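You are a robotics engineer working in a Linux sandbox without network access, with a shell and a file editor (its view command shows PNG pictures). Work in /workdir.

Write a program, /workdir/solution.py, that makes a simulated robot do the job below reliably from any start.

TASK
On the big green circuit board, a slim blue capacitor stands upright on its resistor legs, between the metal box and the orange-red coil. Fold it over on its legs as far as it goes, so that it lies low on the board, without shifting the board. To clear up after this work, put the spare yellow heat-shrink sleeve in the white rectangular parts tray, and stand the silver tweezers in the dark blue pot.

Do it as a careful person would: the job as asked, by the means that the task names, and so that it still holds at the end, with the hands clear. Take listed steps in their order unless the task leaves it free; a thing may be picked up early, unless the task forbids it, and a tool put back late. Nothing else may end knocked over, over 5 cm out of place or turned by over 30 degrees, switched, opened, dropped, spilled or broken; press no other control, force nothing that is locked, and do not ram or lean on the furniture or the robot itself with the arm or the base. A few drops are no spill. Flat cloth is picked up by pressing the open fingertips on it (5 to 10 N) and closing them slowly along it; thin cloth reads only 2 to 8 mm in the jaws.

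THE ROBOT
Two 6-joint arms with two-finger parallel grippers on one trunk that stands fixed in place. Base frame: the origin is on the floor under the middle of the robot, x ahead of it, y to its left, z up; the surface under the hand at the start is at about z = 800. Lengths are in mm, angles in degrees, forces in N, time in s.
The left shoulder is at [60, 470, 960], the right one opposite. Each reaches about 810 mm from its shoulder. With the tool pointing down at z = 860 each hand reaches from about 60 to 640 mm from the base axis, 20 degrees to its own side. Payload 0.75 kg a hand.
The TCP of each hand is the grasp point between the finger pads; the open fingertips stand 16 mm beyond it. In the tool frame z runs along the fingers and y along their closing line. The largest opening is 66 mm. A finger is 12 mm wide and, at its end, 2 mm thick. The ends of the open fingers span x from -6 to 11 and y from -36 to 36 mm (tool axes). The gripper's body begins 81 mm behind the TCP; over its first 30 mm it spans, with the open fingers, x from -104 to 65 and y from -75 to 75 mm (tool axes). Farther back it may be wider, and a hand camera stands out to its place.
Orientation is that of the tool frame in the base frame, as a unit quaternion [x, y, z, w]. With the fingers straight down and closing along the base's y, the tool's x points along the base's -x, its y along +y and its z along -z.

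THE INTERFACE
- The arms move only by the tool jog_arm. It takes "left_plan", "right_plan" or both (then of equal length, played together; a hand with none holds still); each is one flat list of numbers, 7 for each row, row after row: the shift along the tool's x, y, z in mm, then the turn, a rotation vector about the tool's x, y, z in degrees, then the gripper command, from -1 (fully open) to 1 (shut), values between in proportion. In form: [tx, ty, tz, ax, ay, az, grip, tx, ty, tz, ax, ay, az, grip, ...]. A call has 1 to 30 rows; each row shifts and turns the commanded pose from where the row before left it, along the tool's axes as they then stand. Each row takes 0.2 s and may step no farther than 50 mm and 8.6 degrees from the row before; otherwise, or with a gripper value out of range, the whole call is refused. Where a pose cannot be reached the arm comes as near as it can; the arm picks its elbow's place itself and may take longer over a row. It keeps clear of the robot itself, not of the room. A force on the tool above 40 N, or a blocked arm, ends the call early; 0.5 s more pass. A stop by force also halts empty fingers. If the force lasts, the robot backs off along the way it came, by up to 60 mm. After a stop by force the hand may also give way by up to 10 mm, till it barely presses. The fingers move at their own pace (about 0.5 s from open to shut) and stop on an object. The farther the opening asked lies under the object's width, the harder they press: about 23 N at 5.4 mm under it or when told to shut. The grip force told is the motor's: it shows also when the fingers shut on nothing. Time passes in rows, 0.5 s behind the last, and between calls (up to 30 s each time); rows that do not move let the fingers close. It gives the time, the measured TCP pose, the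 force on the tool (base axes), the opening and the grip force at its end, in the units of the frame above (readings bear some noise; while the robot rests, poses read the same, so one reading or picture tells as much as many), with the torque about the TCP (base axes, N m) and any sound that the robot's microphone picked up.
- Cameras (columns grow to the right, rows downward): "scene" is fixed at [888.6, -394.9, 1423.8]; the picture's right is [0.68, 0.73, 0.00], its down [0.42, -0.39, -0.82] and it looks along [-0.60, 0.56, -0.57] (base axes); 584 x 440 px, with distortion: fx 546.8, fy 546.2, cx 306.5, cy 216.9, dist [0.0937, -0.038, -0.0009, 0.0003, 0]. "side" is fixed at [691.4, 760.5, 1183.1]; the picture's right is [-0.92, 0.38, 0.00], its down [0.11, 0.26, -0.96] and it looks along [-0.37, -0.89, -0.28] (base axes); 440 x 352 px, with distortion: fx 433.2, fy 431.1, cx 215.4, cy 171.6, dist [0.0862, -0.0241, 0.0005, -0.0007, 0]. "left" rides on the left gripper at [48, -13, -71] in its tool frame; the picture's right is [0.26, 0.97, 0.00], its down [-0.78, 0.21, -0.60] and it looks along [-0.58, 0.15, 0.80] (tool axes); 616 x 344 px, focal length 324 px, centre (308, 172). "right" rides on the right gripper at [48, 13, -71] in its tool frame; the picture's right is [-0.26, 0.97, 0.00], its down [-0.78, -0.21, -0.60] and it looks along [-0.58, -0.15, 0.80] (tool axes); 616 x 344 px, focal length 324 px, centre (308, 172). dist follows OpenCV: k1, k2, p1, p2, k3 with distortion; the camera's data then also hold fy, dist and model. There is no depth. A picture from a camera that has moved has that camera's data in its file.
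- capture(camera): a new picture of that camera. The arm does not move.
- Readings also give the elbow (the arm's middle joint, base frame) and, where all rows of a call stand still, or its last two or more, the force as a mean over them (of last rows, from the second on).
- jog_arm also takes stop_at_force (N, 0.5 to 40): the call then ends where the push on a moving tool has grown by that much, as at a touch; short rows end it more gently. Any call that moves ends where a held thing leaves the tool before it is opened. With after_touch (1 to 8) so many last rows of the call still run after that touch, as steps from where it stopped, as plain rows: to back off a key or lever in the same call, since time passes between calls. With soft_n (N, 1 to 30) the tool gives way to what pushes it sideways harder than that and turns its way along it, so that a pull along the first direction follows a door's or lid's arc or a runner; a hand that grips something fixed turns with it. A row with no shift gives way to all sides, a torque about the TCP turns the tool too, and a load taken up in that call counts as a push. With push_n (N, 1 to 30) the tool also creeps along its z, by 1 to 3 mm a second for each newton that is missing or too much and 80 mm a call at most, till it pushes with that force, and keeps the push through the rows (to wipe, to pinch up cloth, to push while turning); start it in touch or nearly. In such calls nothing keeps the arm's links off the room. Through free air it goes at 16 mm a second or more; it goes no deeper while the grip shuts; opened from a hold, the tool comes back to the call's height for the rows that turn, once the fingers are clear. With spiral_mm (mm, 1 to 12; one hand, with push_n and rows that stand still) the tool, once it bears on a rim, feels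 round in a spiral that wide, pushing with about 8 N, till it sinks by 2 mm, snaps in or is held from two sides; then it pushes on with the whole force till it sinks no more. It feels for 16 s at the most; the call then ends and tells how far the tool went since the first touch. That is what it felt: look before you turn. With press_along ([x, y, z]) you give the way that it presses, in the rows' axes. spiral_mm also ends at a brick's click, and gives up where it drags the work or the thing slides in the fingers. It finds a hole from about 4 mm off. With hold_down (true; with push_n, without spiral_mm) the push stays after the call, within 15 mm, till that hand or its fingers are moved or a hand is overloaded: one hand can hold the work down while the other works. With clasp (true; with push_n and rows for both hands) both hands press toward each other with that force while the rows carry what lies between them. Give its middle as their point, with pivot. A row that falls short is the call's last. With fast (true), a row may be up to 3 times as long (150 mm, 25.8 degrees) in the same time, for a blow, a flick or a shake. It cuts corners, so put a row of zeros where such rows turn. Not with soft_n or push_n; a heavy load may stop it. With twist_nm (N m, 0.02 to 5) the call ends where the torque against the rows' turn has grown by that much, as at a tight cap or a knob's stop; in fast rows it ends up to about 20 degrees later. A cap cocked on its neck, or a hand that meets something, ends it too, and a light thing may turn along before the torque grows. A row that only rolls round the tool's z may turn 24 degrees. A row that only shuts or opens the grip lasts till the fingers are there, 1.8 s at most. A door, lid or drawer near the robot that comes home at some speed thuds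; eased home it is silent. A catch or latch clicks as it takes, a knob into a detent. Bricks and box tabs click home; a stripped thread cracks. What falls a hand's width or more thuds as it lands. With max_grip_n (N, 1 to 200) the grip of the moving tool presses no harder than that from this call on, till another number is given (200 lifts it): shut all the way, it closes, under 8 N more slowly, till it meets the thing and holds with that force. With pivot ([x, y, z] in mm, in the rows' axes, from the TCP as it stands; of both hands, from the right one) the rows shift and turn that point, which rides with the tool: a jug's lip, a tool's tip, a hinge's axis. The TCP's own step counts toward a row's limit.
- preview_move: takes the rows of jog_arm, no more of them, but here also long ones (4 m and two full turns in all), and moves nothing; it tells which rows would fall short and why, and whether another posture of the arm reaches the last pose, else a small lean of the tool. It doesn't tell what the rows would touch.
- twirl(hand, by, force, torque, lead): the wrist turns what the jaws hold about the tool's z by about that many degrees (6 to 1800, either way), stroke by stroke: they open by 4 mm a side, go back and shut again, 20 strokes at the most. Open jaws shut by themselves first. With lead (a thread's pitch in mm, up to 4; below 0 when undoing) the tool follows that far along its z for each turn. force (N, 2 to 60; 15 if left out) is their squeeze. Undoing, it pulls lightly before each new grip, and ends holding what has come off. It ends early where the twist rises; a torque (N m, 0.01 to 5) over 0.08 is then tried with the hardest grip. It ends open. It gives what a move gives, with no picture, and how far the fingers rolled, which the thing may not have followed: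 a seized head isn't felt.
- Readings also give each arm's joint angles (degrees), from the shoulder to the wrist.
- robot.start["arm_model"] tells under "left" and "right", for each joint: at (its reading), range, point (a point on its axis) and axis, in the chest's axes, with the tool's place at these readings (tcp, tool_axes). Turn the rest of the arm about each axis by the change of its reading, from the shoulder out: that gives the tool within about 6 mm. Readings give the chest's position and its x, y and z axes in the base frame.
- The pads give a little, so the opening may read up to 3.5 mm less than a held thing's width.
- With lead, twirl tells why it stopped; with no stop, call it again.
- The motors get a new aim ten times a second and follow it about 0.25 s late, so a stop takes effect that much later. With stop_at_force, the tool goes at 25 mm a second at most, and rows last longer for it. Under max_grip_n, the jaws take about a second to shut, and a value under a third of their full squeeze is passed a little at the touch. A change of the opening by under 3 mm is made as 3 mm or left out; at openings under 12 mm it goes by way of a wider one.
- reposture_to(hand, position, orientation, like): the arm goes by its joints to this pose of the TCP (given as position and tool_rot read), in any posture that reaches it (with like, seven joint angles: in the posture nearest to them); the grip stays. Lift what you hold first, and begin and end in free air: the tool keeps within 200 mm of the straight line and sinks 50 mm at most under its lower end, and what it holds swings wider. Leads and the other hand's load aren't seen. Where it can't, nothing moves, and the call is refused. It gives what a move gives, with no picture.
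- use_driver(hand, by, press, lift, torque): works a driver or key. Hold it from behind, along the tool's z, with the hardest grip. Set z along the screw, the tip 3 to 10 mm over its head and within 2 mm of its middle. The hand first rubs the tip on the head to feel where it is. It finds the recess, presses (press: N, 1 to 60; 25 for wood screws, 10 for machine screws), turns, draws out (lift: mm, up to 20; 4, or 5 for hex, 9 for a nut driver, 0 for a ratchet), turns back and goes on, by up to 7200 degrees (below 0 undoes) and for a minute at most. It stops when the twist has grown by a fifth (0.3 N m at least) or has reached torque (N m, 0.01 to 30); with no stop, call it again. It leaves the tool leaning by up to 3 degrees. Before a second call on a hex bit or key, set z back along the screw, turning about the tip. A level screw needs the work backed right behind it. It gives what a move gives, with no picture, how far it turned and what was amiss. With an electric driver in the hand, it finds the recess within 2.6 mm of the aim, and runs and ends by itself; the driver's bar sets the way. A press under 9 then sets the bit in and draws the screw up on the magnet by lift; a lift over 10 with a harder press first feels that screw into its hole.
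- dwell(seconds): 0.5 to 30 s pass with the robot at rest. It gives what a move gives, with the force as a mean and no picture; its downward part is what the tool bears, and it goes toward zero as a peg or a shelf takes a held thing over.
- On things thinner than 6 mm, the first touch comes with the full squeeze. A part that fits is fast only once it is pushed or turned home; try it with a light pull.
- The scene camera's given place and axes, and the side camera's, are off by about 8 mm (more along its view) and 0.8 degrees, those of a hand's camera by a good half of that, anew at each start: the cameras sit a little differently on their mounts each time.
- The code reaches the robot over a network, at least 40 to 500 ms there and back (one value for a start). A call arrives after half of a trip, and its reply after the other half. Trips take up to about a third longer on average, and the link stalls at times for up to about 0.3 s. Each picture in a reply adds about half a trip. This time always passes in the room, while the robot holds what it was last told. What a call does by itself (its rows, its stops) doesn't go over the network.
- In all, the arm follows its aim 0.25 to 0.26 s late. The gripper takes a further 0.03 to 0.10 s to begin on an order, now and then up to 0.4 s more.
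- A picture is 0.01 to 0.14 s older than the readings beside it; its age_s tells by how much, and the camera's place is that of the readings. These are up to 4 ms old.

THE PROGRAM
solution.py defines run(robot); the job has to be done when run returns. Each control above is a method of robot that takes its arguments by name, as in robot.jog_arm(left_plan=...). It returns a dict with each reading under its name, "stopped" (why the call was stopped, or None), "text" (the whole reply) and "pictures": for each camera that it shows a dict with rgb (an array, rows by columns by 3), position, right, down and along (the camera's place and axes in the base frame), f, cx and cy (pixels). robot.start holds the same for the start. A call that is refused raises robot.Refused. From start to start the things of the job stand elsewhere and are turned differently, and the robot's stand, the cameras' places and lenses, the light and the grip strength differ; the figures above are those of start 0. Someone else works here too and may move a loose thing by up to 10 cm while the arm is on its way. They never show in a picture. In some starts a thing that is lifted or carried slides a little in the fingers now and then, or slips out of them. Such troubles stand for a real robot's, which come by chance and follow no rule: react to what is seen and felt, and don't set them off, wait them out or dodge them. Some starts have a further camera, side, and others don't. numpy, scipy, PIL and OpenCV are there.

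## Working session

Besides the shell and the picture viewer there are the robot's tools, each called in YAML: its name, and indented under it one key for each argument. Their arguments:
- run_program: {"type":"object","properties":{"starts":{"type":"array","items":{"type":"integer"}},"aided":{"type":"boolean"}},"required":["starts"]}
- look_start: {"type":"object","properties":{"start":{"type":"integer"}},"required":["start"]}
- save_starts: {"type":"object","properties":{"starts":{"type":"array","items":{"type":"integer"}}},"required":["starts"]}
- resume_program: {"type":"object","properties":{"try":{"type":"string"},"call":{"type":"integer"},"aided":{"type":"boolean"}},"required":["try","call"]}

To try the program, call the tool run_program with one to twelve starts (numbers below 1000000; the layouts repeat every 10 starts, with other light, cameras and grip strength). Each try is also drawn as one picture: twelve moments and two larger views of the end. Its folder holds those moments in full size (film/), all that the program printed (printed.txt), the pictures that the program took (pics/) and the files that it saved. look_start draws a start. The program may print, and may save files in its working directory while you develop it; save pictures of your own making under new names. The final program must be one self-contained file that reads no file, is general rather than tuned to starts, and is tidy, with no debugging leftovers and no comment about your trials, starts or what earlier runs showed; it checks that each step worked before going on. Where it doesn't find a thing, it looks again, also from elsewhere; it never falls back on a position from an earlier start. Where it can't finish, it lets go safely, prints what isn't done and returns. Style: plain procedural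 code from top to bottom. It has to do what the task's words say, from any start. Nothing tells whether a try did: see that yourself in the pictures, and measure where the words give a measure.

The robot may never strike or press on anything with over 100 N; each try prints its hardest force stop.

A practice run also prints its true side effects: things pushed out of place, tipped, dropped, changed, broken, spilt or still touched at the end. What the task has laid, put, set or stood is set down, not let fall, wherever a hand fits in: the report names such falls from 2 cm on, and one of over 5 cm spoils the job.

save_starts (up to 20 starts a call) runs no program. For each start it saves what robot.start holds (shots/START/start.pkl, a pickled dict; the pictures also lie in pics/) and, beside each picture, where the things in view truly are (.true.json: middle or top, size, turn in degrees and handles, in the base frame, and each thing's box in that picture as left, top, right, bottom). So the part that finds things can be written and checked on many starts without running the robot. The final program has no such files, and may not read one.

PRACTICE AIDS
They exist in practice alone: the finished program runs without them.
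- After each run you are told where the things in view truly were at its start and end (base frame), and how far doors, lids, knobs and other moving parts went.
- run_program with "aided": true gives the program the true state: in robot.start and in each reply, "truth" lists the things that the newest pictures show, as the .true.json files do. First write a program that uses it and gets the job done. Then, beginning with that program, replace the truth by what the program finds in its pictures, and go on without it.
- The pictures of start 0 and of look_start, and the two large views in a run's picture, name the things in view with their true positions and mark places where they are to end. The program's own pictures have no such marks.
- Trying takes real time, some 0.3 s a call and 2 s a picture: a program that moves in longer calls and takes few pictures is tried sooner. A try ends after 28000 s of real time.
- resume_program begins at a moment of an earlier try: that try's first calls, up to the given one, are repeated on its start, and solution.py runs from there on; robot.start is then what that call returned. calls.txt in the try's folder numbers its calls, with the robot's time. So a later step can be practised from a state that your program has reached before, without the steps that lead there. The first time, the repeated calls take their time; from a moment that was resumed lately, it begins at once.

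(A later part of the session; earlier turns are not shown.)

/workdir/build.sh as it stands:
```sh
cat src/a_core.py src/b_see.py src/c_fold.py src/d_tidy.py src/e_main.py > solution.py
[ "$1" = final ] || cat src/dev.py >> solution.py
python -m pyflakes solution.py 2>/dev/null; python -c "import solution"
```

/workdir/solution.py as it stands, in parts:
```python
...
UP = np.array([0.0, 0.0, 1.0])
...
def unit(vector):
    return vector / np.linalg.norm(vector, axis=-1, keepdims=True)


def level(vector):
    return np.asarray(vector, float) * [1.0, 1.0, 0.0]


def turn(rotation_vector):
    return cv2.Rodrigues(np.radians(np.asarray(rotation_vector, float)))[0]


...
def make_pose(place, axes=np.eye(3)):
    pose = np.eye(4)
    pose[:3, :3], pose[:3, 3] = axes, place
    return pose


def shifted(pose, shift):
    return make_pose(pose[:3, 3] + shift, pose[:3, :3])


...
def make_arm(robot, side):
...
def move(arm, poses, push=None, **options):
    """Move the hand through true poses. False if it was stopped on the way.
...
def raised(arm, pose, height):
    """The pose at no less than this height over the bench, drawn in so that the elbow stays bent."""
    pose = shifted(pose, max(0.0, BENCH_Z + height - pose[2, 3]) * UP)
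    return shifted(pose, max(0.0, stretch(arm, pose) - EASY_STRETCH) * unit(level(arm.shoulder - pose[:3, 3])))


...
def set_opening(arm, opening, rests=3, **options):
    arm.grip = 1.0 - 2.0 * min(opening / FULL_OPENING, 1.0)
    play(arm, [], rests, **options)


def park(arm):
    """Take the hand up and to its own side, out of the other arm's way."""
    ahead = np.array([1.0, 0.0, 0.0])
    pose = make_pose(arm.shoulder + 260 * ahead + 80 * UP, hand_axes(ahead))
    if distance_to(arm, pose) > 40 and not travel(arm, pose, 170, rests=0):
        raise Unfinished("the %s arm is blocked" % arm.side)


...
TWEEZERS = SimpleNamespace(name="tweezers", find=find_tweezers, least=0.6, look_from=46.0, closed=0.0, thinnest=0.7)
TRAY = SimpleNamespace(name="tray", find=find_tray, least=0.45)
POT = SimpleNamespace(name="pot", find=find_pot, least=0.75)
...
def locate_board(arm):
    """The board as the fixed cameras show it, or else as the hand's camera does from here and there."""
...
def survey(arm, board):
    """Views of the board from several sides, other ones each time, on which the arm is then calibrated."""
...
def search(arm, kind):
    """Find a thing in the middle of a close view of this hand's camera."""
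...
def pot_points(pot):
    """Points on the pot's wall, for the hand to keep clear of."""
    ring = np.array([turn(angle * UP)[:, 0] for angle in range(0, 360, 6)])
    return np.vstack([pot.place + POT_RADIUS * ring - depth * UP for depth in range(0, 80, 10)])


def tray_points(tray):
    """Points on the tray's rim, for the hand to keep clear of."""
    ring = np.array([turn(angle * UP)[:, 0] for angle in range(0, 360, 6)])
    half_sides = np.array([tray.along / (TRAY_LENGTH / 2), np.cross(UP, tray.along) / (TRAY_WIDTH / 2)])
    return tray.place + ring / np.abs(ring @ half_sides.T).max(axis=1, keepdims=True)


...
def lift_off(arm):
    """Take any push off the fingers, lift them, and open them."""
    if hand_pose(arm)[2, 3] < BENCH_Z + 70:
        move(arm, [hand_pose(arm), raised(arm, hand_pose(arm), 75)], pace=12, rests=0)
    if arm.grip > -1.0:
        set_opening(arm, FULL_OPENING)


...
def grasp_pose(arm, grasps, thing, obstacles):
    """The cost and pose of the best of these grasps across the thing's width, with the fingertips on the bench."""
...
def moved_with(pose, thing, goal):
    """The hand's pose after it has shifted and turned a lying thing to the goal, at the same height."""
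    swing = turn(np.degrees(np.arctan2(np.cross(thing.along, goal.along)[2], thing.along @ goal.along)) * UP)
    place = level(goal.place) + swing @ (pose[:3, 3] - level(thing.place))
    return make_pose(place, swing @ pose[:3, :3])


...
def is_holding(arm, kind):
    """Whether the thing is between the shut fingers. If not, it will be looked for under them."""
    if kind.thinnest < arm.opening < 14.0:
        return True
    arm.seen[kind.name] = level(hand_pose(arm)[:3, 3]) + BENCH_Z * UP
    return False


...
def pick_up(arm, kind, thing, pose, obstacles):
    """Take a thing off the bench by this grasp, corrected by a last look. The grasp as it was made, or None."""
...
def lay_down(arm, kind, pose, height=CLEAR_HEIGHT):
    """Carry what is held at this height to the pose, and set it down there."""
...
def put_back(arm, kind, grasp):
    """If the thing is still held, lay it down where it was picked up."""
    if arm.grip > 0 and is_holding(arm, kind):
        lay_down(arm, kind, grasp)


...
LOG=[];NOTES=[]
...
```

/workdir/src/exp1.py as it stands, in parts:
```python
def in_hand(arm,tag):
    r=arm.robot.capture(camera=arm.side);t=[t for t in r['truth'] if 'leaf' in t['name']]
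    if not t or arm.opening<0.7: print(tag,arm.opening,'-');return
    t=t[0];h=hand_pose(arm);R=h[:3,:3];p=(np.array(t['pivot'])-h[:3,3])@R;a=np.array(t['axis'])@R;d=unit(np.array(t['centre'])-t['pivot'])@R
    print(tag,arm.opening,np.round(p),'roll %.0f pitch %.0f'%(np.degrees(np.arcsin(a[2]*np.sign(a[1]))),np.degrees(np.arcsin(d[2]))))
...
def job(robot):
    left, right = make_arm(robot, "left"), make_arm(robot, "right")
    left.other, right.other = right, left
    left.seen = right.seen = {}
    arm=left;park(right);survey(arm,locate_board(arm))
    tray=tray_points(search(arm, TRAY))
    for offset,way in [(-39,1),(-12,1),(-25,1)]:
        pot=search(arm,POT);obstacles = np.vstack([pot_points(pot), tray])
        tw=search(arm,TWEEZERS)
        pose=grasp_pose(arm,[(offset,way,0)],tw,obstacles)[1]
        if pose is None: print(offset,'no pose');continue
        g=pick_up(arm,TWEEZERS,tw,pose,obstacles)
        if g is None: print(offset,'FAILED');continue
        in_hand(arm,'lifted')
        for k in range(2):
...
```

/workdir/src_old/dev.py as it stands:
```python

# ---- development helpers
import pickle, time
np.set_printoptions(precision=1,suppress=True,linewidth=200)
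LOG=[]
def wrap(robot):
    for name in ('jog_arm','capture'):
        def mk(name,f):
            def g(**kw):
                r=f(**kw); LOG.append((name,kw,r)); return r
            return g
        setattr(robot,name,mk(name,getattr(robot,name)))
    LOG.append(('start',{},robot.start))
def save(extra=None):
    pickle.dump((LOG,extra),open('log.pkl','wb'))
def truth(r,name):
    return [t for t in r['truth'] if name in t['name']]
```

View /workdir/v/a.png

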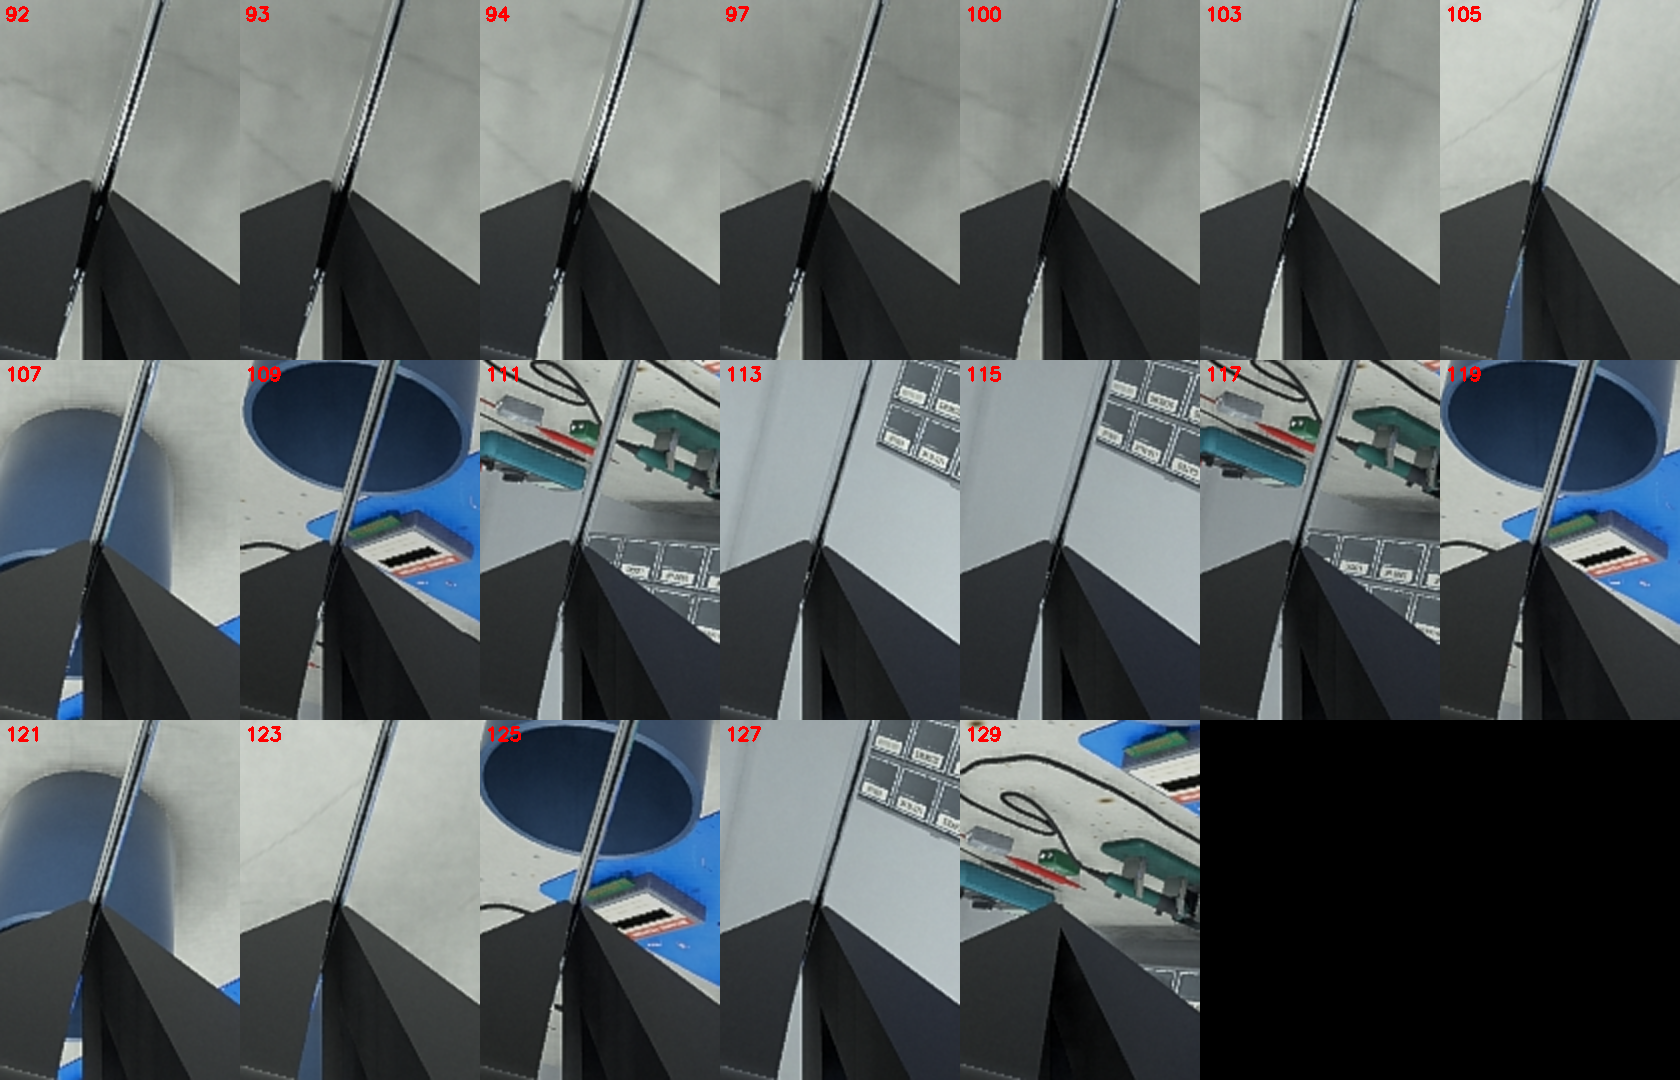

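```bash
cd /workdir && python - <<'EOF'
s=open('src/exp1.py').read()
s=s[:s.index("    for offset,way in [")]+'''    for offset,way in [(-39,1)]:
        pot=search(arm,POT);obstacles = np.vstack([pot_points(pot), tray])
        tw=search(arm,TWEEZERS)
        pose=grasp_pose(arm,[(offset,way,0)],tw,obstacles)[1]
        if pose is None: print(offset,'no pose');continue
        g=pick_up(arm,TWEEZERS,tw,pose,obstacles)
        if g is None: print(offset,'FAILED');continue
        in_hand(arm,'lifted')
        p=raised(arm,g,25)
        for pace in (4,4,4,30,30,30,30):
            move(arm,[make_pose(p[:3,3]+[20,20,10],turn(20*UP)@p[:3,:3]),p,make_pose(p[:3,3]+[-20,20,10],turn(-20*UP)@p[:3,:3]),p]*3,pace=pace,rests=2);in_hand(arm,'level %d t=%.0f'%(pace,LOG[-1][2]['time']))
            if not is_holding(arm,TWEEZERS): break
'''
open('src/exp1.py','w').write(s)
EOF
sh build.sh; cat src/exp1.py >> solution.py
```

```text
(no output)
```

run_program:
  starts: [15,21,11,14]
  aided: true

```text
start 15: the program ran to its end; ended at 87 s after 38 calls; force stops 0; side effects: none; picture: runs/033_start15/film.png
truly, at the start (base frame, mm): upright blue capacitor middle [663.0, 161.0, 824.0], turned to -0.0 degrees (shut 0.0, open 68.0); wide heat-shrink sleeve middle [410.0, 270.0, 803.0], turned -90.0 degrees; white parts tray top [380.0, 150.0, 803.0], turned -90.0 degrees; curved tweezers middle [361.0, -8.0, 801.0], turned 171.0 degrees; tool pot middle [328.0, -119.0, 840.0], turned -137.0 degrees; cement resistor middle [362.0, 150.0, 806.0], turned -96.0 degrees; cement resistor middle [386.0, 150.0, 806.0], turned -82.0 degrees; white parts tray middle [380.0, 150.0, 807.0], turned -90.0 degrees; one-amp ceramic fuse middle [416.0, 166.0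, 806.0], turned -90.0 degrees; tweezers leaf middle [362.0, -8.0, 805.0], turned to 5.0 degrees (shut 5.0, open 0.0); two-amp ceramic fuse middle [410.0, 136.0, 806.0], turned -70.0 degrees; thin heat-shrink sleeve middle [516.0, -32.0, 803.0], turned -125.0 degrees; wide heat-shrink sleeve middle [534.0, -72.0, 805.0], turned -80.0 degrees; video chip middle [609.0, 172.0, 811.0], turned -90.0 degrees; thin heat-shrink sleeve middle [538.0, -2.0, 803.0], turned -70.0 degrees; flux brush middle [559.0, 395.0, 807.0], turned -28.0 degrees
truly, at the end (base frame, mm): upright blue capacitor middle [663.0, 161.0, 824.0], turned to -0.0 degrees (shut 0.0, open 68.0); wide heat-shrink sleeve middle [410.0, 270.0, 803.0], turned -90.0 degrees; white parts tray top [380.0, 150.0, 803.0], turned -90.0 degrees; curved tweezers middle [362.0, 8.0, 805.0], turned 166.0 degrees; tool pot middle [328.0, -119.0, 840.0], turned -137.0 degrees; tweezers leaf middle [363.0, 8.0, 801.0], turned to 5.0 degrees (shut 5.0, open 0.0); cement resistor middle [362.0, 150.0, 806.0], turned -96.0 degrees; white parts tray middle [380.0, 150.0, 807.0], turned -90.0 degrees; two-amp ceramic fuse middle [410.0, 136.0, 806.0], turned -70.0 degrees; cement resistor middle [386.0, 150.0, 806.0], turned -82.0 degrees; one-amp ceramic fuse middle [416.0, 166.0, 806.0], turned -90.0 degrees; thin heat-shrink sleeve middle [516.0, -32.0, 803.0], turned -125.0 degrees; thin heat-shrink sleeve middle [538.0, -2.0, 803.0], turned -70.0 degrees; wide heat-shrink sleeve middle [534.0, -72.0, 805.0], turned -80.0 degrees; processor chip middle [600.0, 8.0, 811.0], turned -90.0 degrees; solid-core audio wire middle [581.0, -122.0, 803.0], turned -90.0 degrees
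truly, parts that move: upright blue capacitor turns from 0 (shut) to 68 (open) degrees: -0 at the start, -0 to -0 on the way, -0 at the end; tweezers leaf turns from 5 (shut) to 0 (open) degrees: 5 at the start, 5 to 5 on the way, 5 at the end; phase trimmer wheel turns from -130 (shut) to 130 (open) degrees: -0 at the start, -0 to -0 on the way, -0 at the end; hue trimmer wheel turns from -130 (shut) to 130 (open) degrees: -0 at the start, -0 to -0 on the way, -0 at the end; board power switch slides from 0 (shut) to 6 (open) mm: 0 at the start, 0 to 0 on the way, 0 at the end
36 STOP left stopped in row 7 (left hand): the held thing left the tool; the comman
39 picked False 65.8 None
-39 FAILED

start 21: the program ran to its end; ended at 153 s after 50 calls; force stops 0; side effects: none; picture: runs/033_start21/film.png
truly, at the start (base frame, mm): upright blue capacitor middle [663.0, 161.0, 824.0], turned to -0.0 degrees (shut 0.0, open 68.0); wide heat-shrink sleeve middle [410.0, 270.0, 803.0], turned -90.0 degrees; white parts tray top [380.0, 150.0, 803.0], turned -90.0 degrees; curved tweezers middle [336.0, 26.0, 801.0], turned -164.0 degrees; tool pot middle [374.0, -86.0, 840.0], turned -68.0 degrees; tweezers leaf middle [335.0, 26.0, 805.0], turned to 5.0 degrees (shut 5.0, open 0.0); cement resistor middle [362.0, 150.0, 806.0], turned -96.0 degrees; cement resistor middle [386.0, 150.0, 806.0], turned -82.0 degrees; white parts tray middle [380.0, 150.0, 807.0], turned -90.0 degrees; two-amp ceramic fuse middle [410.0, 136.0, 806.0], turned -70.0 degrees; fine heat-shrink sleeve middle [510.0, -2.0, 803.0], turned -15.0 degrees; wide heat-shrink sleeve middle [534.0, -72.0, 805.0], turned -80.0 degrees; one-amp ceramic fuse middle [416.0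, 166.0, 806.0], turned -90.0 degrees; thin heat-shrink sleeve middle [538.0, -2.0, 803.0], turned -70.0 degrees; solid-core audio wire middle [581.0, -122.0, 803.0], turned -90.0 degrees; processor chip middle [600.0, 8.0, 811.0], turned -90.0 degrees
truly, at the end (base frame, mm): upright blue capacitor middle [663.0, 161.0, 824.0], turned to -0.0 degrees (shut 0.0, open 68.0); wide heat-shrink sleeve middle [410.0, 270.0, 803.0], turned -90.0 degrees; white parts tray top [380.0, 150.0, 803.0], turned -90.0 degrees; curved tweezers middle [336.0, 24.0, 801.0], turned -167.0 degrees; tool pot middle [374.0, -86.0, 840.0], turned -68.0 degrees; tweezers leaf middle [336.0, 24.0, 805.0], turned to 5.0 degrees (shut 5.0, open 0.0); cement resistor middle [362.0, 150.0, 806.0], turned -96.0 degrees; white parts tray middle [380.0, 150.0, 807.0], turned -90.0 degrees; cement resistor middle [386.0, 150.0, 806.0], turned -82.0 degrees; two-amp ceramic fuse middle [410.0, 136.0, 806.0], turned -70.0 degrees; one-amp ceramic fuse middle [416.0, 166.0, 806.0], turned -90.0 degrees; thin heat-shrink sleeve middle [538.0, -2.0, 803.0], turned -70.0 degrees; wide heat-shrink sleeve middle [534.0, -72.0, 805.0], turned -80.0 degrees; processor chip middle [600.0, 8.0, 811.0], turned -90.0 degrees; solid-core audio wire middle [581.0, -122.0, 803.0], turned -90.0 degrees; board power switch middle [612.0, -44.0, 816.0], slid to 0.0 (shut 0.0, open 6.0)
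truly, parts that move: upright blue capacitor turns from 0 (shut) to 68 (open) degrees: -0 at the start, -0 to -0 on the way, -0 at the end; tweezers leaf turns from 5 (shut) to 0 (open) degrees: 5 at the start, 5 to 5 on the way, 5 at the end; phase trimmer wheel turns from -130 (shut) to 130 (open) degrees: -0 at the start, -0 to -0 on the way, -0 at the end; hue trimmer wheel turns from -130 (shut) to 130 (open) degrees: -0 at the start, -0 to -0 on the way, -0 at the end; board power switch slides from 0 (shut) to 6 (open) mm: 0 at the start, 0 to 0 on the way, 0 at the end
35 picked True 7.3 ('z 801.7', array([-36. , -12.4]), 1)
lifted 7.3 [-10.   1.   0.] roll 0 pitch -5
level 4 t=103 7.3 [-9.  1.  0.] roll 0 pitch -4
level 4 t=128 6.5 [-10.   1.   2.] roll 0 pitch 8
50 STOP left stopped in row 20 (left hand): the held thing left the tool; the comma
level 4 t=152 0.0 -

start 11: the program ran to its end; ended at 215 s after 64 calls; force stops 0; side effects: tweezers is still touched; tweezers leaf is still touched; picture: runs/033_start11/film.png
truly, at the start (base frame, mm): upright blue capacitor middle [663.0, 161.0, 824.0], turned to -0.0 degrees (shut 0.0, open 68.0); wide heat-shrink sleeve middle [410.0, 270.0, 803.0], turned -90.0 degrees; white parts tray top [380.0, 150.0, 803.0], turned -90.0 degrees; curved tweezers middle [336.0, 26.0, 801.0], turned -164.0 degrees; tool pot middle [374.0, -86.0, 840.0], turned -68.0 degrees; tweezers leaf middle [335.0, 26.0, 805.0], turned to 5.0 degrees (shut 5.0, open 0.0); cement resistor middle [362.0, 150.0, 806.0], turned -96.0 degrees; cement resistor middle [386.0, 150.0, 806.0], turned -82.0 degrees; white parts tray middle [380.0, 150.0, 807.0], turned -90.0 degrees; two-amp ceramic fuse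 middle [410.0, 136.0, 806.0], turned -70.0 degrees; one-amp ceramic fuse middle [416.0, 166.0, 806.0], turned -90.0 degrees; wide heat-shrink sleeve middle [534.0, -72.0, 805.0], turned -80.0 degrees; thin heat-shrink sleeve middle [538.0, -2.0, 803.0], turned -70.0 degrees; solid-core audio wire middle [581.0, -122.0, 803.0], turned -90.0 degrees; processor chip middle [600.0, 8.0, 811.0], turned -90.0 degrees; test cartridge middle [546.0, -240.0, 809.0], turned -90.0 degrees
truly, at the end (base frame, mm): upright blue capacitor middle [663.0, 161.0, 824.0], turned to -0.0 degrees (shut 0.0, open 68.0); wide heat-shrink sleeve middle [410.0, 270.0, 803.0], turned -90.0 degrees; white parts tray top [380.0, 150.0, 803.0], turned -90.0 degrees; curved tweezers middle [337.0, 23.0, 827.0], turned -165.0 degrees; tool pot middle [374.0, -86.0, 840.0], turned -68.0 degrees; tweezers leaf middle [337.0, 24.0, 831.0], turned to 5.0 degrees (shut 5.0, open 0.0); cement resistor middle [362.0, 150.0, 806.0], turned -96.0 degrees; white parts tray middle [380.0, 150.0, 807.0], turned -90.0 degrees; cement resistor middle [386.0, 150.0, 806.0], turned -82.0 degrees; two-amp ceramic fuse middle [410.0, 136.0, 806.0], turned -70.0 degrees; one-amp ceramic fuse middle [416.0, 166.0, 806.0], turned -90.0 degrees; thin heat-shrink sleeve middle [538.0, -2.0, 803.0], turned -70.0 degrees; wide heat-shrink sleeve middle [534.0, -72.0, 805.0], turned -80.0 degrees; processor chip middle [600.0, 8.0, 811.0], turned -90.0 degrees; solid-core audio wire middle [581.0, -122.0, 803.0], turned -90.0 degrees; bus buffer chip middle [629.0, 70.0, 811.0], turned -90.0 degrees
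truly, parts that move: upright blue capacitor turns from 0 (shut) to 68 (open) degrees: -0 at the start, -0 to -0 on the way, -0 at the end; tweezers leaf turns from 5 (shut) to 0 (open) degrees: 5 at the start, 5 to 5 on the way, 5 at the end; phase trimmer wheel turns from -130 (shut) to 130 (open) degrees: -0 at the start, -0 to -0 on the way, -0 at the end; hue trimmer wheel turns from -130 (shut) to 130 (open) degrees: -0 at the start, -0 to -0 on the way, -0 at the end; board power switch slides from 0 (shut) to 6 (open) mm: 0 at the start, 0 to 0 on the way, 0 at the end
37 picked True 7.3 ('z 799.3', array([-36.9, -11. ]), 0)
lifted 7.3 [-7. -0. -2.] roll -0 pitch -5
level 4 t=115 7.3 [-6. -1. -2.] roll 0 pitch -5
level 4 t=141 7.3 [-6. -1. -2.] roll 0 pitch -5
level 4 t=167 7.3 [-6. -1. -3.] roll 0 pitch -4
level 30 t=179 7.3 [-7. -1. -2.] roll 0 pitch -4
level 30 t=191 7.3 [-6. -1. -2.] roll 0 pitch -4
level 30 t=203 7.3 [-7. -2. -2.] roll 0 pitch -4
level 30 t=215 7.3 [-7. -2. -2.] roll 0 pitch -5

start 14: the program ran to its end; ended at 197 s after 60 calls; force stops 0; side effects: none; picture: runs/033_start14/film.png
truly, at the start (base frame, mm): upright blue capacitor middle [663.0, 211.0, 824.0], turned to -0.0 degrees (shut 0.0, open 68.0); wide heat-shrink sleeve middle [410.0, 320.0, 803.0], turned -90.0 degrees; white parts tray top [380.0, 200.0, 803.0], turned -90.0 degrees; curved tweezers middle [363.0, 93.0, 801.0], turned 153.0 degrees; tool pot middle [357.0, -18.0, 840.0], turned 47.0 degrees; tweezers leaf middle [363.0, 93.0, 805.0], turned to 5.0 degrees (shut 5.0, open 0.0); cement resistor middle [362.0, 200.0, 806.0], turned -96.0 degrees; two-amp ceramic fuse middle [410.0, 186.0, 806.0], turned -70.0 degrees; cement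 resistor middle [386.0, 200.0, 806.0], turned -82.0 degrees; white parts tray middle [380.0, 200.0, 807.0], turned -90.0 degrees; wide heat-shrink sleeve middle [534.0, -22.0, 805.0], turned -80.0 degrees; thin heat-shrink sleeve middle [538.0, 48.0, 803.0], turned -70.0 degrees; one-amp ceramic fuse middle [416.0, 216.0, 806.0], turned -90.0 degrees; solid-core audio wire middle [581.0, -72.0, 803.0], turned -90.0 degrees; test cartridge middle [546.0, -190.0, 809.0], turned -90.0 degrees; board power switch middle [612.0, 6.0, 816.0], slid to 0.0 (shut 0.0, open 6.0)
truly, at the end (base frame, mm): upright blue capacitor middle [663.0, 211.0, 824.0], turned to -0.0 degrees (shut 0.0, open 68.0); wide heat-shrink sleeve middle [410.0, 320.0, 803.0], turned -90.0 degrees; white parts tray top [380.0, 200.0, 803.0], turned -90.0 degrees; curved tweezers middle [326.0, 70.0, 801.0], turned 134.0 degrees; tool pot middle [357.0, -18.0, 840.0], turned 47.0 degrees; tweezers leaf middle [326.0, 70.0, 805.0], turned to 5.0 degrees (shut 5.0, open 0.0); cement resistor middle [362.0, 200.0, 806.0], turned -96.0 degrees; white parts tray middle [380.0, 200.0, 807.0], turned -90.0 degrees; cement resistor middle [386.0, 200.0, 806.0], turned -82.0 degrees; two-amp ceramic fuse middle [410.0, 186.0, 806.0], turned -70.0 degrees; one-amp ceramic fuse middle [416.0, 216.0, 806.0], turned -90.0 degrees; thin heat-shrink sleeve middle [538.0, 48.0, 803.0], turned -70.0 degrees; wide heat-shrink sleeve middle [534.0, -22.0, 805.0], turned -80.0 degrees; processor chip middle [600.0, 58.0, 811.0], turned -90.0 degrees; bus buffer chip middle [629.0, 120.0, 811.0], turned -90.0 degrees; board power switch middle [612.0, 6.0, 816.0], slid to 0.0 (shut 0.0, open 6.0)
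truly, parts that move: upright blue capacitor turns from 0 (shut) to 68 (open) degrees: -0 at the start, -0 to -0 on the way, -0 at the end; tweezers leaf turns from 5 (shut) to 0 (open) degrees: 5 at the start, 5 to 5 on the way, 5 at the end; board power switch slides from 0 (shut) to 6 (open) mm: 0 at the start, 0 to 0 on the way, 0 at the end; phase trimmer wheel turns from -130 (shut) to 130 (open) degrees: -0 at the start, -0 to -0 on the way, -0 at the end; hue trimmer wheel turns from -130 (shut) to 130 (open) degrees: -0 at the start, -0 to -0 on the way, -0 at the end
36 picked True 7.2 ('z 800.1', array([-36.4,  15.5]), 1)
lifted 7.2 [10. -7. -1.] roll -1 pitch -4
level 4 t=111 7.2 [10. -7. -1.] roll 1 pitch -2
level 4 t=136 6.4 [11. -7.  0.] roll 0 pitch 3
level 4 t=161 6.4 [11. -7.  0.] roll 0 pitch 5
level 30 t=173 6.4 [10. -7.  1.] roll 0 pitch 8
level 30 t=185 6.4 [10. -7.  1.] roll 0 pitch 9
60 STOP left stopped in row 19 (left hand): the held thing left the tool; the comma
level 30 t=197 0.0 -
```

```bash
cd /workdir && cat > src/exp1.py <<'EOF'

move_joints=_mj
def say(*a): pass
def job(robot):
    left, right = make_arm(robot, "left"), make_arm(robot, "right")
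    left.other, right.other = right, left
    left.seen = right.seen = {}
    arm=left;park(right);survey(arm,locate_board(arm))
    tray=tray_points(search(arm, TRAY));pot=search(arm,POT);obstacles = np.vstack([pot_points(pot), tray])
    home=SimpleNamespace(place=np.array([320,300,802.]),along=np.array([0,-1.,0]))
    todo=[(-39,0),(-25,0),(-8,0),(-20,-24)]*5;res={};n=0
    while todo and n<45:
        n+=1
        T=robot.capture(camera='scene')['truth']+robot.capture(camera='left')['truth']
        try: t=[t for t in T if 'curved' in t['name']][0];l=[t for t in T if 'leaf' in t['name']][0]
        except IndexError: park(arm);continue
        d=unit(level(np.array(l['centre'])-l['pivot']));flat=t['centre'][2]<802.5
        tw=SimpleNamespace(place=level(t['centre'])+802*UP,along=d)
        at_home=np.linalg.norm(tw.place-home.place)<50 and d@home.along>0.8
        offset,lean=todo[0] if flat and at_home else (-8,0)
        pose=grasp_pose(arm,[(offset,1,lean)] if flat and at_home else [(-8,1,0),(-8,-1,0),(-8,1,20),(-8,-1,20)],tw,obstacles)[1]
        if pose is None: print('no pose');break
        g=pick_up(arm,TWEEZERS,tw,pose,obstacles)
        if g is None:
            lift_off(arm)
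            if flat and at_home: res.setdefault(todo.pop(0),[]).append('F')
            continue
        if not at_home:
            lay_down(arm,TWEEZERS,moved_with(g,tw,home),40);lift_off(arm);continue
        if not flat:
            h=shifted(g,25*UP);move(arm,[make_pose(h[:3,3],turn(35*h[:3,0])@h[:3,:3])],rests=2);set_opening(arm,30);lift_off(arm);continue
        p=raised(arm,g,18);out='ok';o0=arm.opening
        for k in range(4):
            move(arm,[shifted(p,[60,0,0]),p,shifted(p,[0,60,0]),p],pace=30,rests=1)
            if not is_holding(arm,TWEEZERS): out=240*(k+1);break
            if out=='ok' and abs(arm.opening-o0)>0.15: out='s%d'%(k+1)
        res.setdefault(todo.pop(0),[]).append(out)
        put_back(arm,TWEEZERS,g);lift_off(arm)
    print(res)
EOF
sh build.sh; cat src/exp1.py >> solution.py; sed -i 's/^    finally: pickle.dump((LOG,NOTES).*/    finally: pass/' solution.py
```

```text
(no output)
```

run_program:
  starts: [15,21,10]
  aided: true

```text
start 15: the program ran to its end; ended at 673 s after 345 calls; force stops 17, the hardest at 57 N; side effects: none; picture: runs/034_start15/film.png
truly, at the start (base frame, mm): upright blue capacitor middle [663.0, 161.0, 824.0], turned to -0.0 degrees (shut 0.0, open 68.0); wide heat-shrink sleeve middle [410.0, 270.0, 803.0], turned -90.0 degrees; white parts tray top [380.0, 150.0, 803.0], turned -90.0 degrees; curved tweezers middle [361.0, -8.0, 801.0], turned 171.0 degrees; tool pot middle [328.0, -119.0, 840.0], turned -137.0 degrees; cement resistor middle [362.0, 150.0, 806.0], turned -96.0 degrees; cement resistor middle [386.0, 150.0, 806.0], turned -82.0 degrees; white parts tray middle [380.0, 150.0, 807.0], turned -90.0 degrees; one-amp ceramic fuse middle [416.0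, 166.0, 806.0], turned -90.0 degrees; tweezers leaf middle [362.0, -8.0, 805.0], turned to 5.0 degrees (shut 5.0, open 0.0); two-amp ceramic fuse middle [410.0, 136.0, 806.0], turned -70.0 degrees; thin heat-shrink sleeve middle [516.0, -32.0, 803.0], turned -125.0 degrees; wide heat-shrink sleeve middle [534.0, -72.0, 805.0], turned -80.0 degrees; video chip middle [609.0, 172.0, 811.0], turned -90.0 degrees; thin heat-shrink sleeve middle [538.0, -2.0, 803.0], turned -70.0 degrees; flux brush middle [559.0, 395.0, 807.0], turned -28.0 degrees
truly, at the end (base frame, mm): upright blue capacitor middle [663.0, 161.0, 824.0], turned to -0.0 degrees (shut 0.0, open 68.0); wide heat-shrink sleeve middle [410.0, 270.0, 803.0], turned -90.0 degrees; white parts tray top [380.0, 150.0, 803.0], turned -90.0 degrees; curved tweezers middle [287.0, 297.0, 801.0], turned 63.0 degrees; tool pot middle [328.0, -119.0, 840.0], turned -137.0 degrees; tweezers leaf middle [288.0, 297.0, 805.0], turned to 5.0 degrees (shut 5.0, open 0.0); cement resistor middle [362.0, 150.0, 806.0], turned -96.0 degrees; white parts tray middle [380.0, 150.0, 807.0], turned -90.0 degrees; cement resistor middle [386.0, 150.0, 806.0], turned -82.0 degrees; one-amp ceramic fuse middle [416.0, 166.0, 806.0], turned -90.0 degrees; two-amp ceramic fuse middle [410.0, 136.0, 806.0], turned -70.0 degrees; flux brush middle [559.0, 395.0, 807.0], turned -28.0 degrees; video chip middle [609.0, 172.0, 811.0], turned -90.0 degrees; solvent dish middle [650.0, 435.0, 815.0], turned -90.0 degrees; iron cord middle [599.0, -400.0, 806.0]; block battery middle [593.0, -565.0, 808.0], turned 105.0 degrees
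truly, parts that move: upright blue capacitor turns from 0 (shut) to 68 (open) degrees: -0 at the start, -0 to -0 on the way, -0 at the end; tweezers leaf turns from 5 (shut) to 0 (open) degrees: 5 at the start, 4.2 to 5 on the way, 5 at the end; phase trimmer wheel turns from -130 (shut) to 130 (open) degrees: -0 at the start, -0 to -0 on the way, -0 at the end; hue trimmer wheel turns from -130 (shut) to 130 (open) degrees: -0 at the start, -0 to -0 on the way, -0 at the end
{(-39, 0): ['F', 'F', 'ok', 'ok', 'F'], (-25, 0): ['F', 'ok', 'ok', 'F', 'F'], (-8, 0): ['ok', 'F', 'ok', 'F', 'F'], (-20, -24): ['F', 'F', 'F', 'F', 'F']}

start 21: the program ran to its end; ended at 1013 s after 465 calls; force stops 3, the hardest at 53 N; side effects: none; picture: runs/034_start21/film.png
truly, at the start (base frame, mm): upright blue capacitor middle [663.0, 161.0, 824.0], turned to -0.0 degrees (shut 0.0, open 68.0); wide heat-shrink sleeve middle [410.0, 270.0, 803.0], turned -90.0 degrees; white parts tray top [380.0, 150.0, 803.0], turned -90.0 degrees; curved tweezers middle [336.0, 26.0, 801.0], turned -164.0 degrees; tool pot middle [374.0, -86.0, 840.0], turned -68.0 degrees; tweezers leaf middle [335.0, 26.0, 805.0], turned to 5.0 degrees (shut 5.0, open 0.0); cement resistor middle [362.0, 150.0, 806.0], turned -96.0 degrees; cement resistor middle [386.0, 150.0, 806.0], turned -82.0 degrees; white parts tray middle [380.0, 150.0, 807.0], turned -90.0 degrees; two-amp ceramic fuse middle [410.0, 136.0, 806.0], turned -70.0 degrees; fine heat-shrink sleeve middle [510.0, -2.0, 803.0], turned -15.0 degrees; wide heat-shrink sleeve middle [534.0, -72.0, 805.0], turned -80.0 degrees; one-amp ceramic fuse middle [416.0, 166.0, 806.0], turned -90.0 degrees; thin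 heat-shrink sleeve middle [538.0, -2.0, 803.0], turned -70.0 degrees; solid-core audio wire middle [581.0, -122.0, 803.0], turned -90.0 degrees; processor chip middle [600.0, 8.0, 811.0], turned -90.0 degrees
truly, at the end (base frame, mm): upright blue capacitor middle [663.0, 161.0, 824.0], turned to -0.0 degrees (shut 0.0, open 68.0); wide heat-shrink sleeve middle [407.0, 270.0, 803.0], turned -90.0 degrees; white parts tray top [380.0, 150.0, 803.0], turned -90.0 degrees; curved tweezers middle [347.0, 315.0, 801.0], turned 76.0 degrees; tool pot middle [374.0, -86.0, 840.0], turned -68.0 degrees; tweezers leaf middle [347.0, 315.0, 805.0], turned to 5.0 degrees (shut 5.0, open 0.0); one-amp ceramic fuse middle [416.0, 166.0, 806.0], turned -90.0 degrees; cement resistor middle [362.0, 150.0, 806.0], turned -96.0 degrees; cement resistor middle [386.0, 150.0, 806.0], turned -82.0 degrees; white parts tray middle [380.0, 150.0, 807.0], turned -90.0 degrees; two-amp ceramic fuse middle [410.0, 136.0, 806.0], turned -70.0 degrees; flux brush middle [559.0, 395.0, 807.0], turned -28.0 degrees; video chip middle [609.0, 172.0, 811.0], turned -90.0 degrees; solvent dish middle [650.0, 435.0, 815.0], turned -90.0 degrees; phase trimmer wheel middle [636.0, 100.0, 810.0], turned to -0.0 degrees (shut -130.0, open 130.0); block battery middle [593.0, -565.0, 808.0], turned 105.0 degrees
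truly, parts that move: upright blue capacitor turns from 0 (shut) to 68 (open) degrees: -0 at the start, -0 to -0 on the way, -0 at the end; tweezers leaf turns from 5 (shut) to 0 (open) degrees: 5 at the start, 3.8 to 5 on the way, 5 at the end; phase trimmer wheel turns from -130 (shut) to 130 (open) degrees: -0 at the start, -0 to -0 on the way, -0 at the end; hue trimmer wheel turns from -130 (shut) to 130 (open) degrees: -0 at the start, -0 to -0 on the way, -0 at the end
{(-39, 0): ['ok', 'ok', 'ok', 's3', 's3'], (-25, 0): ['ok', 's3', 's2', 720, 's1'], (-8, 0): ['s2', 's2', 'ok', 's1', 's1'], (-20, -24): ['F', 'F', 's3', 'F', 'ok']}

start 10: the program ran to its end; ended at 1243 s after 575 calls; force stops 5, the hardest at 43 N; side effects: none; picture: runs/034_start10/film.png
truly, at the start (base frame, mm): upright blue capacitor middle [663.0, 161.0, 824.0], turned to -0.0 degrees (shut 0.0, open 68.0); wide heat-shrink sleeve middle [410.0, 270.0, 803.0], turned -90.0 degrees; white parts tray top [380.0, 150.0, 803.0], turned -90.0 degrees; curved tweezers middle [357.0, 31.0, 801.0], turned 173.0 degrees; tool pot middle [443.0, -106.0, 840.0], turned 17.0 degrees; tweezers leaf middle [357.0, 31.0, 805.0], turned to 5.0 degrees (shut 5.0, open 0.0); cement resistor middle [362.0, 150.0, 806.0], turned -96.0 degrees; cement resistor middle [386.0, 150.0, 806.0], turned -82.0 degrees; one-amp ceramic fuse middle [416.0, 166.0, 806.0], turned -90.0 degrees; white parts tray middle [380.0, 150.0, 807.0], turned -90.0 degrees; two-amp ceramic fuse middle [410.0, 136.0, 806.0], turned -70.0 degrees; thin heat-shrink sleeve middle [516.0, -32.0, 803.0], turned -125.0 degrees; fine heat-shrink sleeve middle [510.0, -2.0, 803.0], turned -15.0 degrees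; wide heat-shrink sleeve middle [534.0, -72.0, 805.0], turned -80.0 degrees; thin heat-shrink sleeve middle [538.0, -2.0, 803.0], turned -70.0 degrees; solid-core audio wire middle [581.0, -122.0, 803.0], turned -90.0 degrees
truly, at the end (base frame, mm): upright blue capacitor middle [663.0, 161.0, 824.0], turned to -0.0 degrees (shut 0.0, open 68.0); wide heat-shrink sleeve middle [410.0, 270.0, 803.0], turned -90.0 degrees; white parts tray top [380.0, 150.0, 803.0], turned -90.0 degrees; curved tweezers middle [304.0, 295.0, 801.0], turned 74.0 degrees; tool pot middle [443.0, -106.0, 840.0], turned 17.0 degrees; tweezers leaf middle [304.0, 295.0, 805.0], turned to 5.0 degrees (shut 5.0, open 0.0); cement resistor middle [362.0, 150.0, 806.0], turned -96.0 degrees; white parts tray middle [380.0, 150.0, 807.0], turned -90.0 degrees; cement resistor middle [386.0, 150.0, 806.0], turned -82.0 degrees; one-amp ceramic fuse middle [416.0, 166.0, 806.0], turned -90.0 degrees; two-amp ceramic fuse middle [410.0, 136.0, 806.0], turned -70.0 degrees; flux brush middle [559.0, 395.0, 807.0], turned -28.0 degrees; video chip middle [609.0, 172.0, 811.0], turned -90.0 degrees; solvent dish middle [650.0, 435.0, 815.0], turned -90.0 degrees; block battery middle [593.0, -565.0, 808.0], turned 105.0 degrees; iron cord middle [599.0, -400.0, 806.0]
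truly, parts that move: upright blue capacitor turns from 0 (shut) to 68 (open) degrees: -0 at the start, -0 to -0 on the way, -0 at the end; tweezers leaf turns from 5 (shut) to 0 (open) degrees: 5 at the start, -0 to 5 on the way, 5 at the end; phase trimmer wheel turns from -130 (shut) to 130 (open) degrees: -0 at the start, -0 to -0 on the way, -0 at the end; hue trimmer wheel turns from -130 (shut) to 130 (open) degrees: -0 at the start, -0 to -0 on the way, -0 at the end; board power switch slides from 0 (shut) to 6 (open) mm: 0 at the start, 0 to 0 on the way, 0 at the end
{(-39, 0): [960, 'ok', 720, 'ok', 'ok'], (-25, 0): ['s2', 'ok', 'ok', 960, 240], (-8, 0): ['ok', 'ok', 's1', 'F', 's1'], (-20, -24): ['s1', 'ok', 'F', 'ok', 'F']}
```

```bash
cd /workdir && sed -i 's/todo=\[(-39,0),(-25,0),(-8,0),(-20,-24)\]\*5/todo=[(-8,-24),(-8,0),(-8,-12)]*2/; s/for k in range(4):/for k in range(0):/; s/^def say(\*a): pass//' src/exp1.py && sh build.sh; cat src/exp1.py >> solution.py
```

```text
(no output)
```

run_program:
  starts: [15]
  aided: true

```text
start 15: the program ran to its end; ended at 244 s after 129 calls; force stops 3, the hardest at 44 N; side effects: none; picture: runs/035_start15/film.png
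truly, at the start (base frame, mm): upright blue capacitor middle [663.0, 161.0, 824.0], turned to -0.0 degrees (shut 0.0, open 68.0); wide heat-shrink sleeve middle [410.0, 270.0, 803.0], turned -90.0 degrees; white parts tray top [380.0, 150.0, 803.0], turned -90.0 degrees; curved tweezers middle [361.0, -8.0, 801.0], turned 171.0 degrees; tool pot middle [328.0, -119.0, 840.0], turned -137.0 degrees; cement resistor middle [362.0, 150.0, 806.0], turned -96.0 degrees; cement resistor middle [386.0, 150.0, 806.0], turned -82.0 degrees; white parts tray middle [380.0, 150.0, 807.0], turned -90.0 degrees; one-amp ceramic fuse middle [416.0, 166.0, 806.0], turned -90.0 degrees; tweezers leaf middle [362.0, -8.0, 805.0], turned to 5.0 degrees (shut 5.0, open 0.0); two-amp ceramic fuse middle [410.0, 136.0, 806.0], turned -70.0 degrees; thin heat-shrink sleeve middle [516.0, -32.0, 803.0], turned -125.0 degrees; wide heat-shrink sleeve middle [534.0, -72.0, 805.0], turned -80.0 degrees; video chip middle [609.0, 172.0, 811.0], turned -90.0 degrees; thin heat-shrink sleeve middle [538.0, -2.0, 803.0], turned -70.0 degrees; flux brush middle [559.0, 395.0, 807.0], turned -28.0 degrees
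truly, at the end (base frame, mm): upright blue capacitor middle [663.0, 161.0, 824.0], turned to -0.0 degrees (shut 0.0, open 68.0); wide heat-shrink sleeve middle [410.0, 270.0, 803.0], turned -90.0 degrees; white parts tray top [380.0, 150.0, 803.0], turned -90.0 degrees; curved tweezers middle [337.0, 294.0, 801.0], turned 93.0 degrees; tool pot middle [328.0, -119.0, 840.0], turned -137.0 degrees; tweezers leaf middle [337.0, 294.0, 805.0], turned to 5.0 degrees (shut 5.0, open 0.0); cement resistor middle [362.0, 150.0, 806.0], turned -96.0 degrees; one-amp ceramic fuse middle [416.0, 166.0, 806.0], turned -90.0 degrees; white parts tray middle [380.0, 150.0, 807.0], turned -90.0 degrees; cement resistor middle [386.0, 150.0, 806.0], turned -82.0 degrees; two-amp ceramic fuse middle [410.0, 136.0, 806.0], turned -70.0 degrees; flux brush middle [559.0, 395.0, 807.0], turned -28.0 degrees; video chip middle [609.0, 172.0, 811.0], turned -90.0 degrees; solvent dish middle [650.0, 435.0, 815.0], turned -90.0 degrees; phase trimmer wheel middle [636.0, 100.0, 810.0], turned to -0.0 degrees (shut -130.0, open 130.0); thin heat-shrink sleeve middle [538.0, -2.0, 803.0], turned -70.0 degrees
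truly, parts that move: upright blue capacitor turns from 0 (shut) to 68 (open) degrees: -0 at the start, -0 to -0 on the way, -0 at the end; tweezers leaf turns from 5 (shut) to 0 (open) degrees: 5 at the start, 4.1 to 5 on the way, 5 at the end; phase trimmer wheel turns from -130 (shut) to 130 (open) degrees: -0 at the start, -0 to -0 on the way, -0 at the end; hue trimmer wheel turns from -130 (shut) to 130 (open) degrees: -0 at the start, -0 to -0 on the way, -0 at the end
32 picked True 8.6 ('z 799.3', array([-6.2,  1.8]), 0)
49 STOP left stopped in row 1 (left hand): the force on the tool passed its limit a
52 picked False 65.9 None
62 picked True 7.8 ('z 800.8', array([-0.7,  9.2]), 0)
78 picked True 8.3 ('z 801.9', array([4.8, 8.2]), 13)
94 STOP left stopped in row 1 (left hand): the force on the tool passed its limit a
97 picked False 65.9 None
106 STOP left stopped in row 1 (left hand): the force on the tool passed its limit a
107 picked True 8.3 ('z 800.9', array([1.8, 7.1]), 0)
124 picked True 8.3 ('z 802.0', array([1.7, 8.6]), 12)
{(-8, -24): ['F', 'F'], (-8, 0): ['ok', 'ok'], (-8, -12): ['ok', 'ok']}
```

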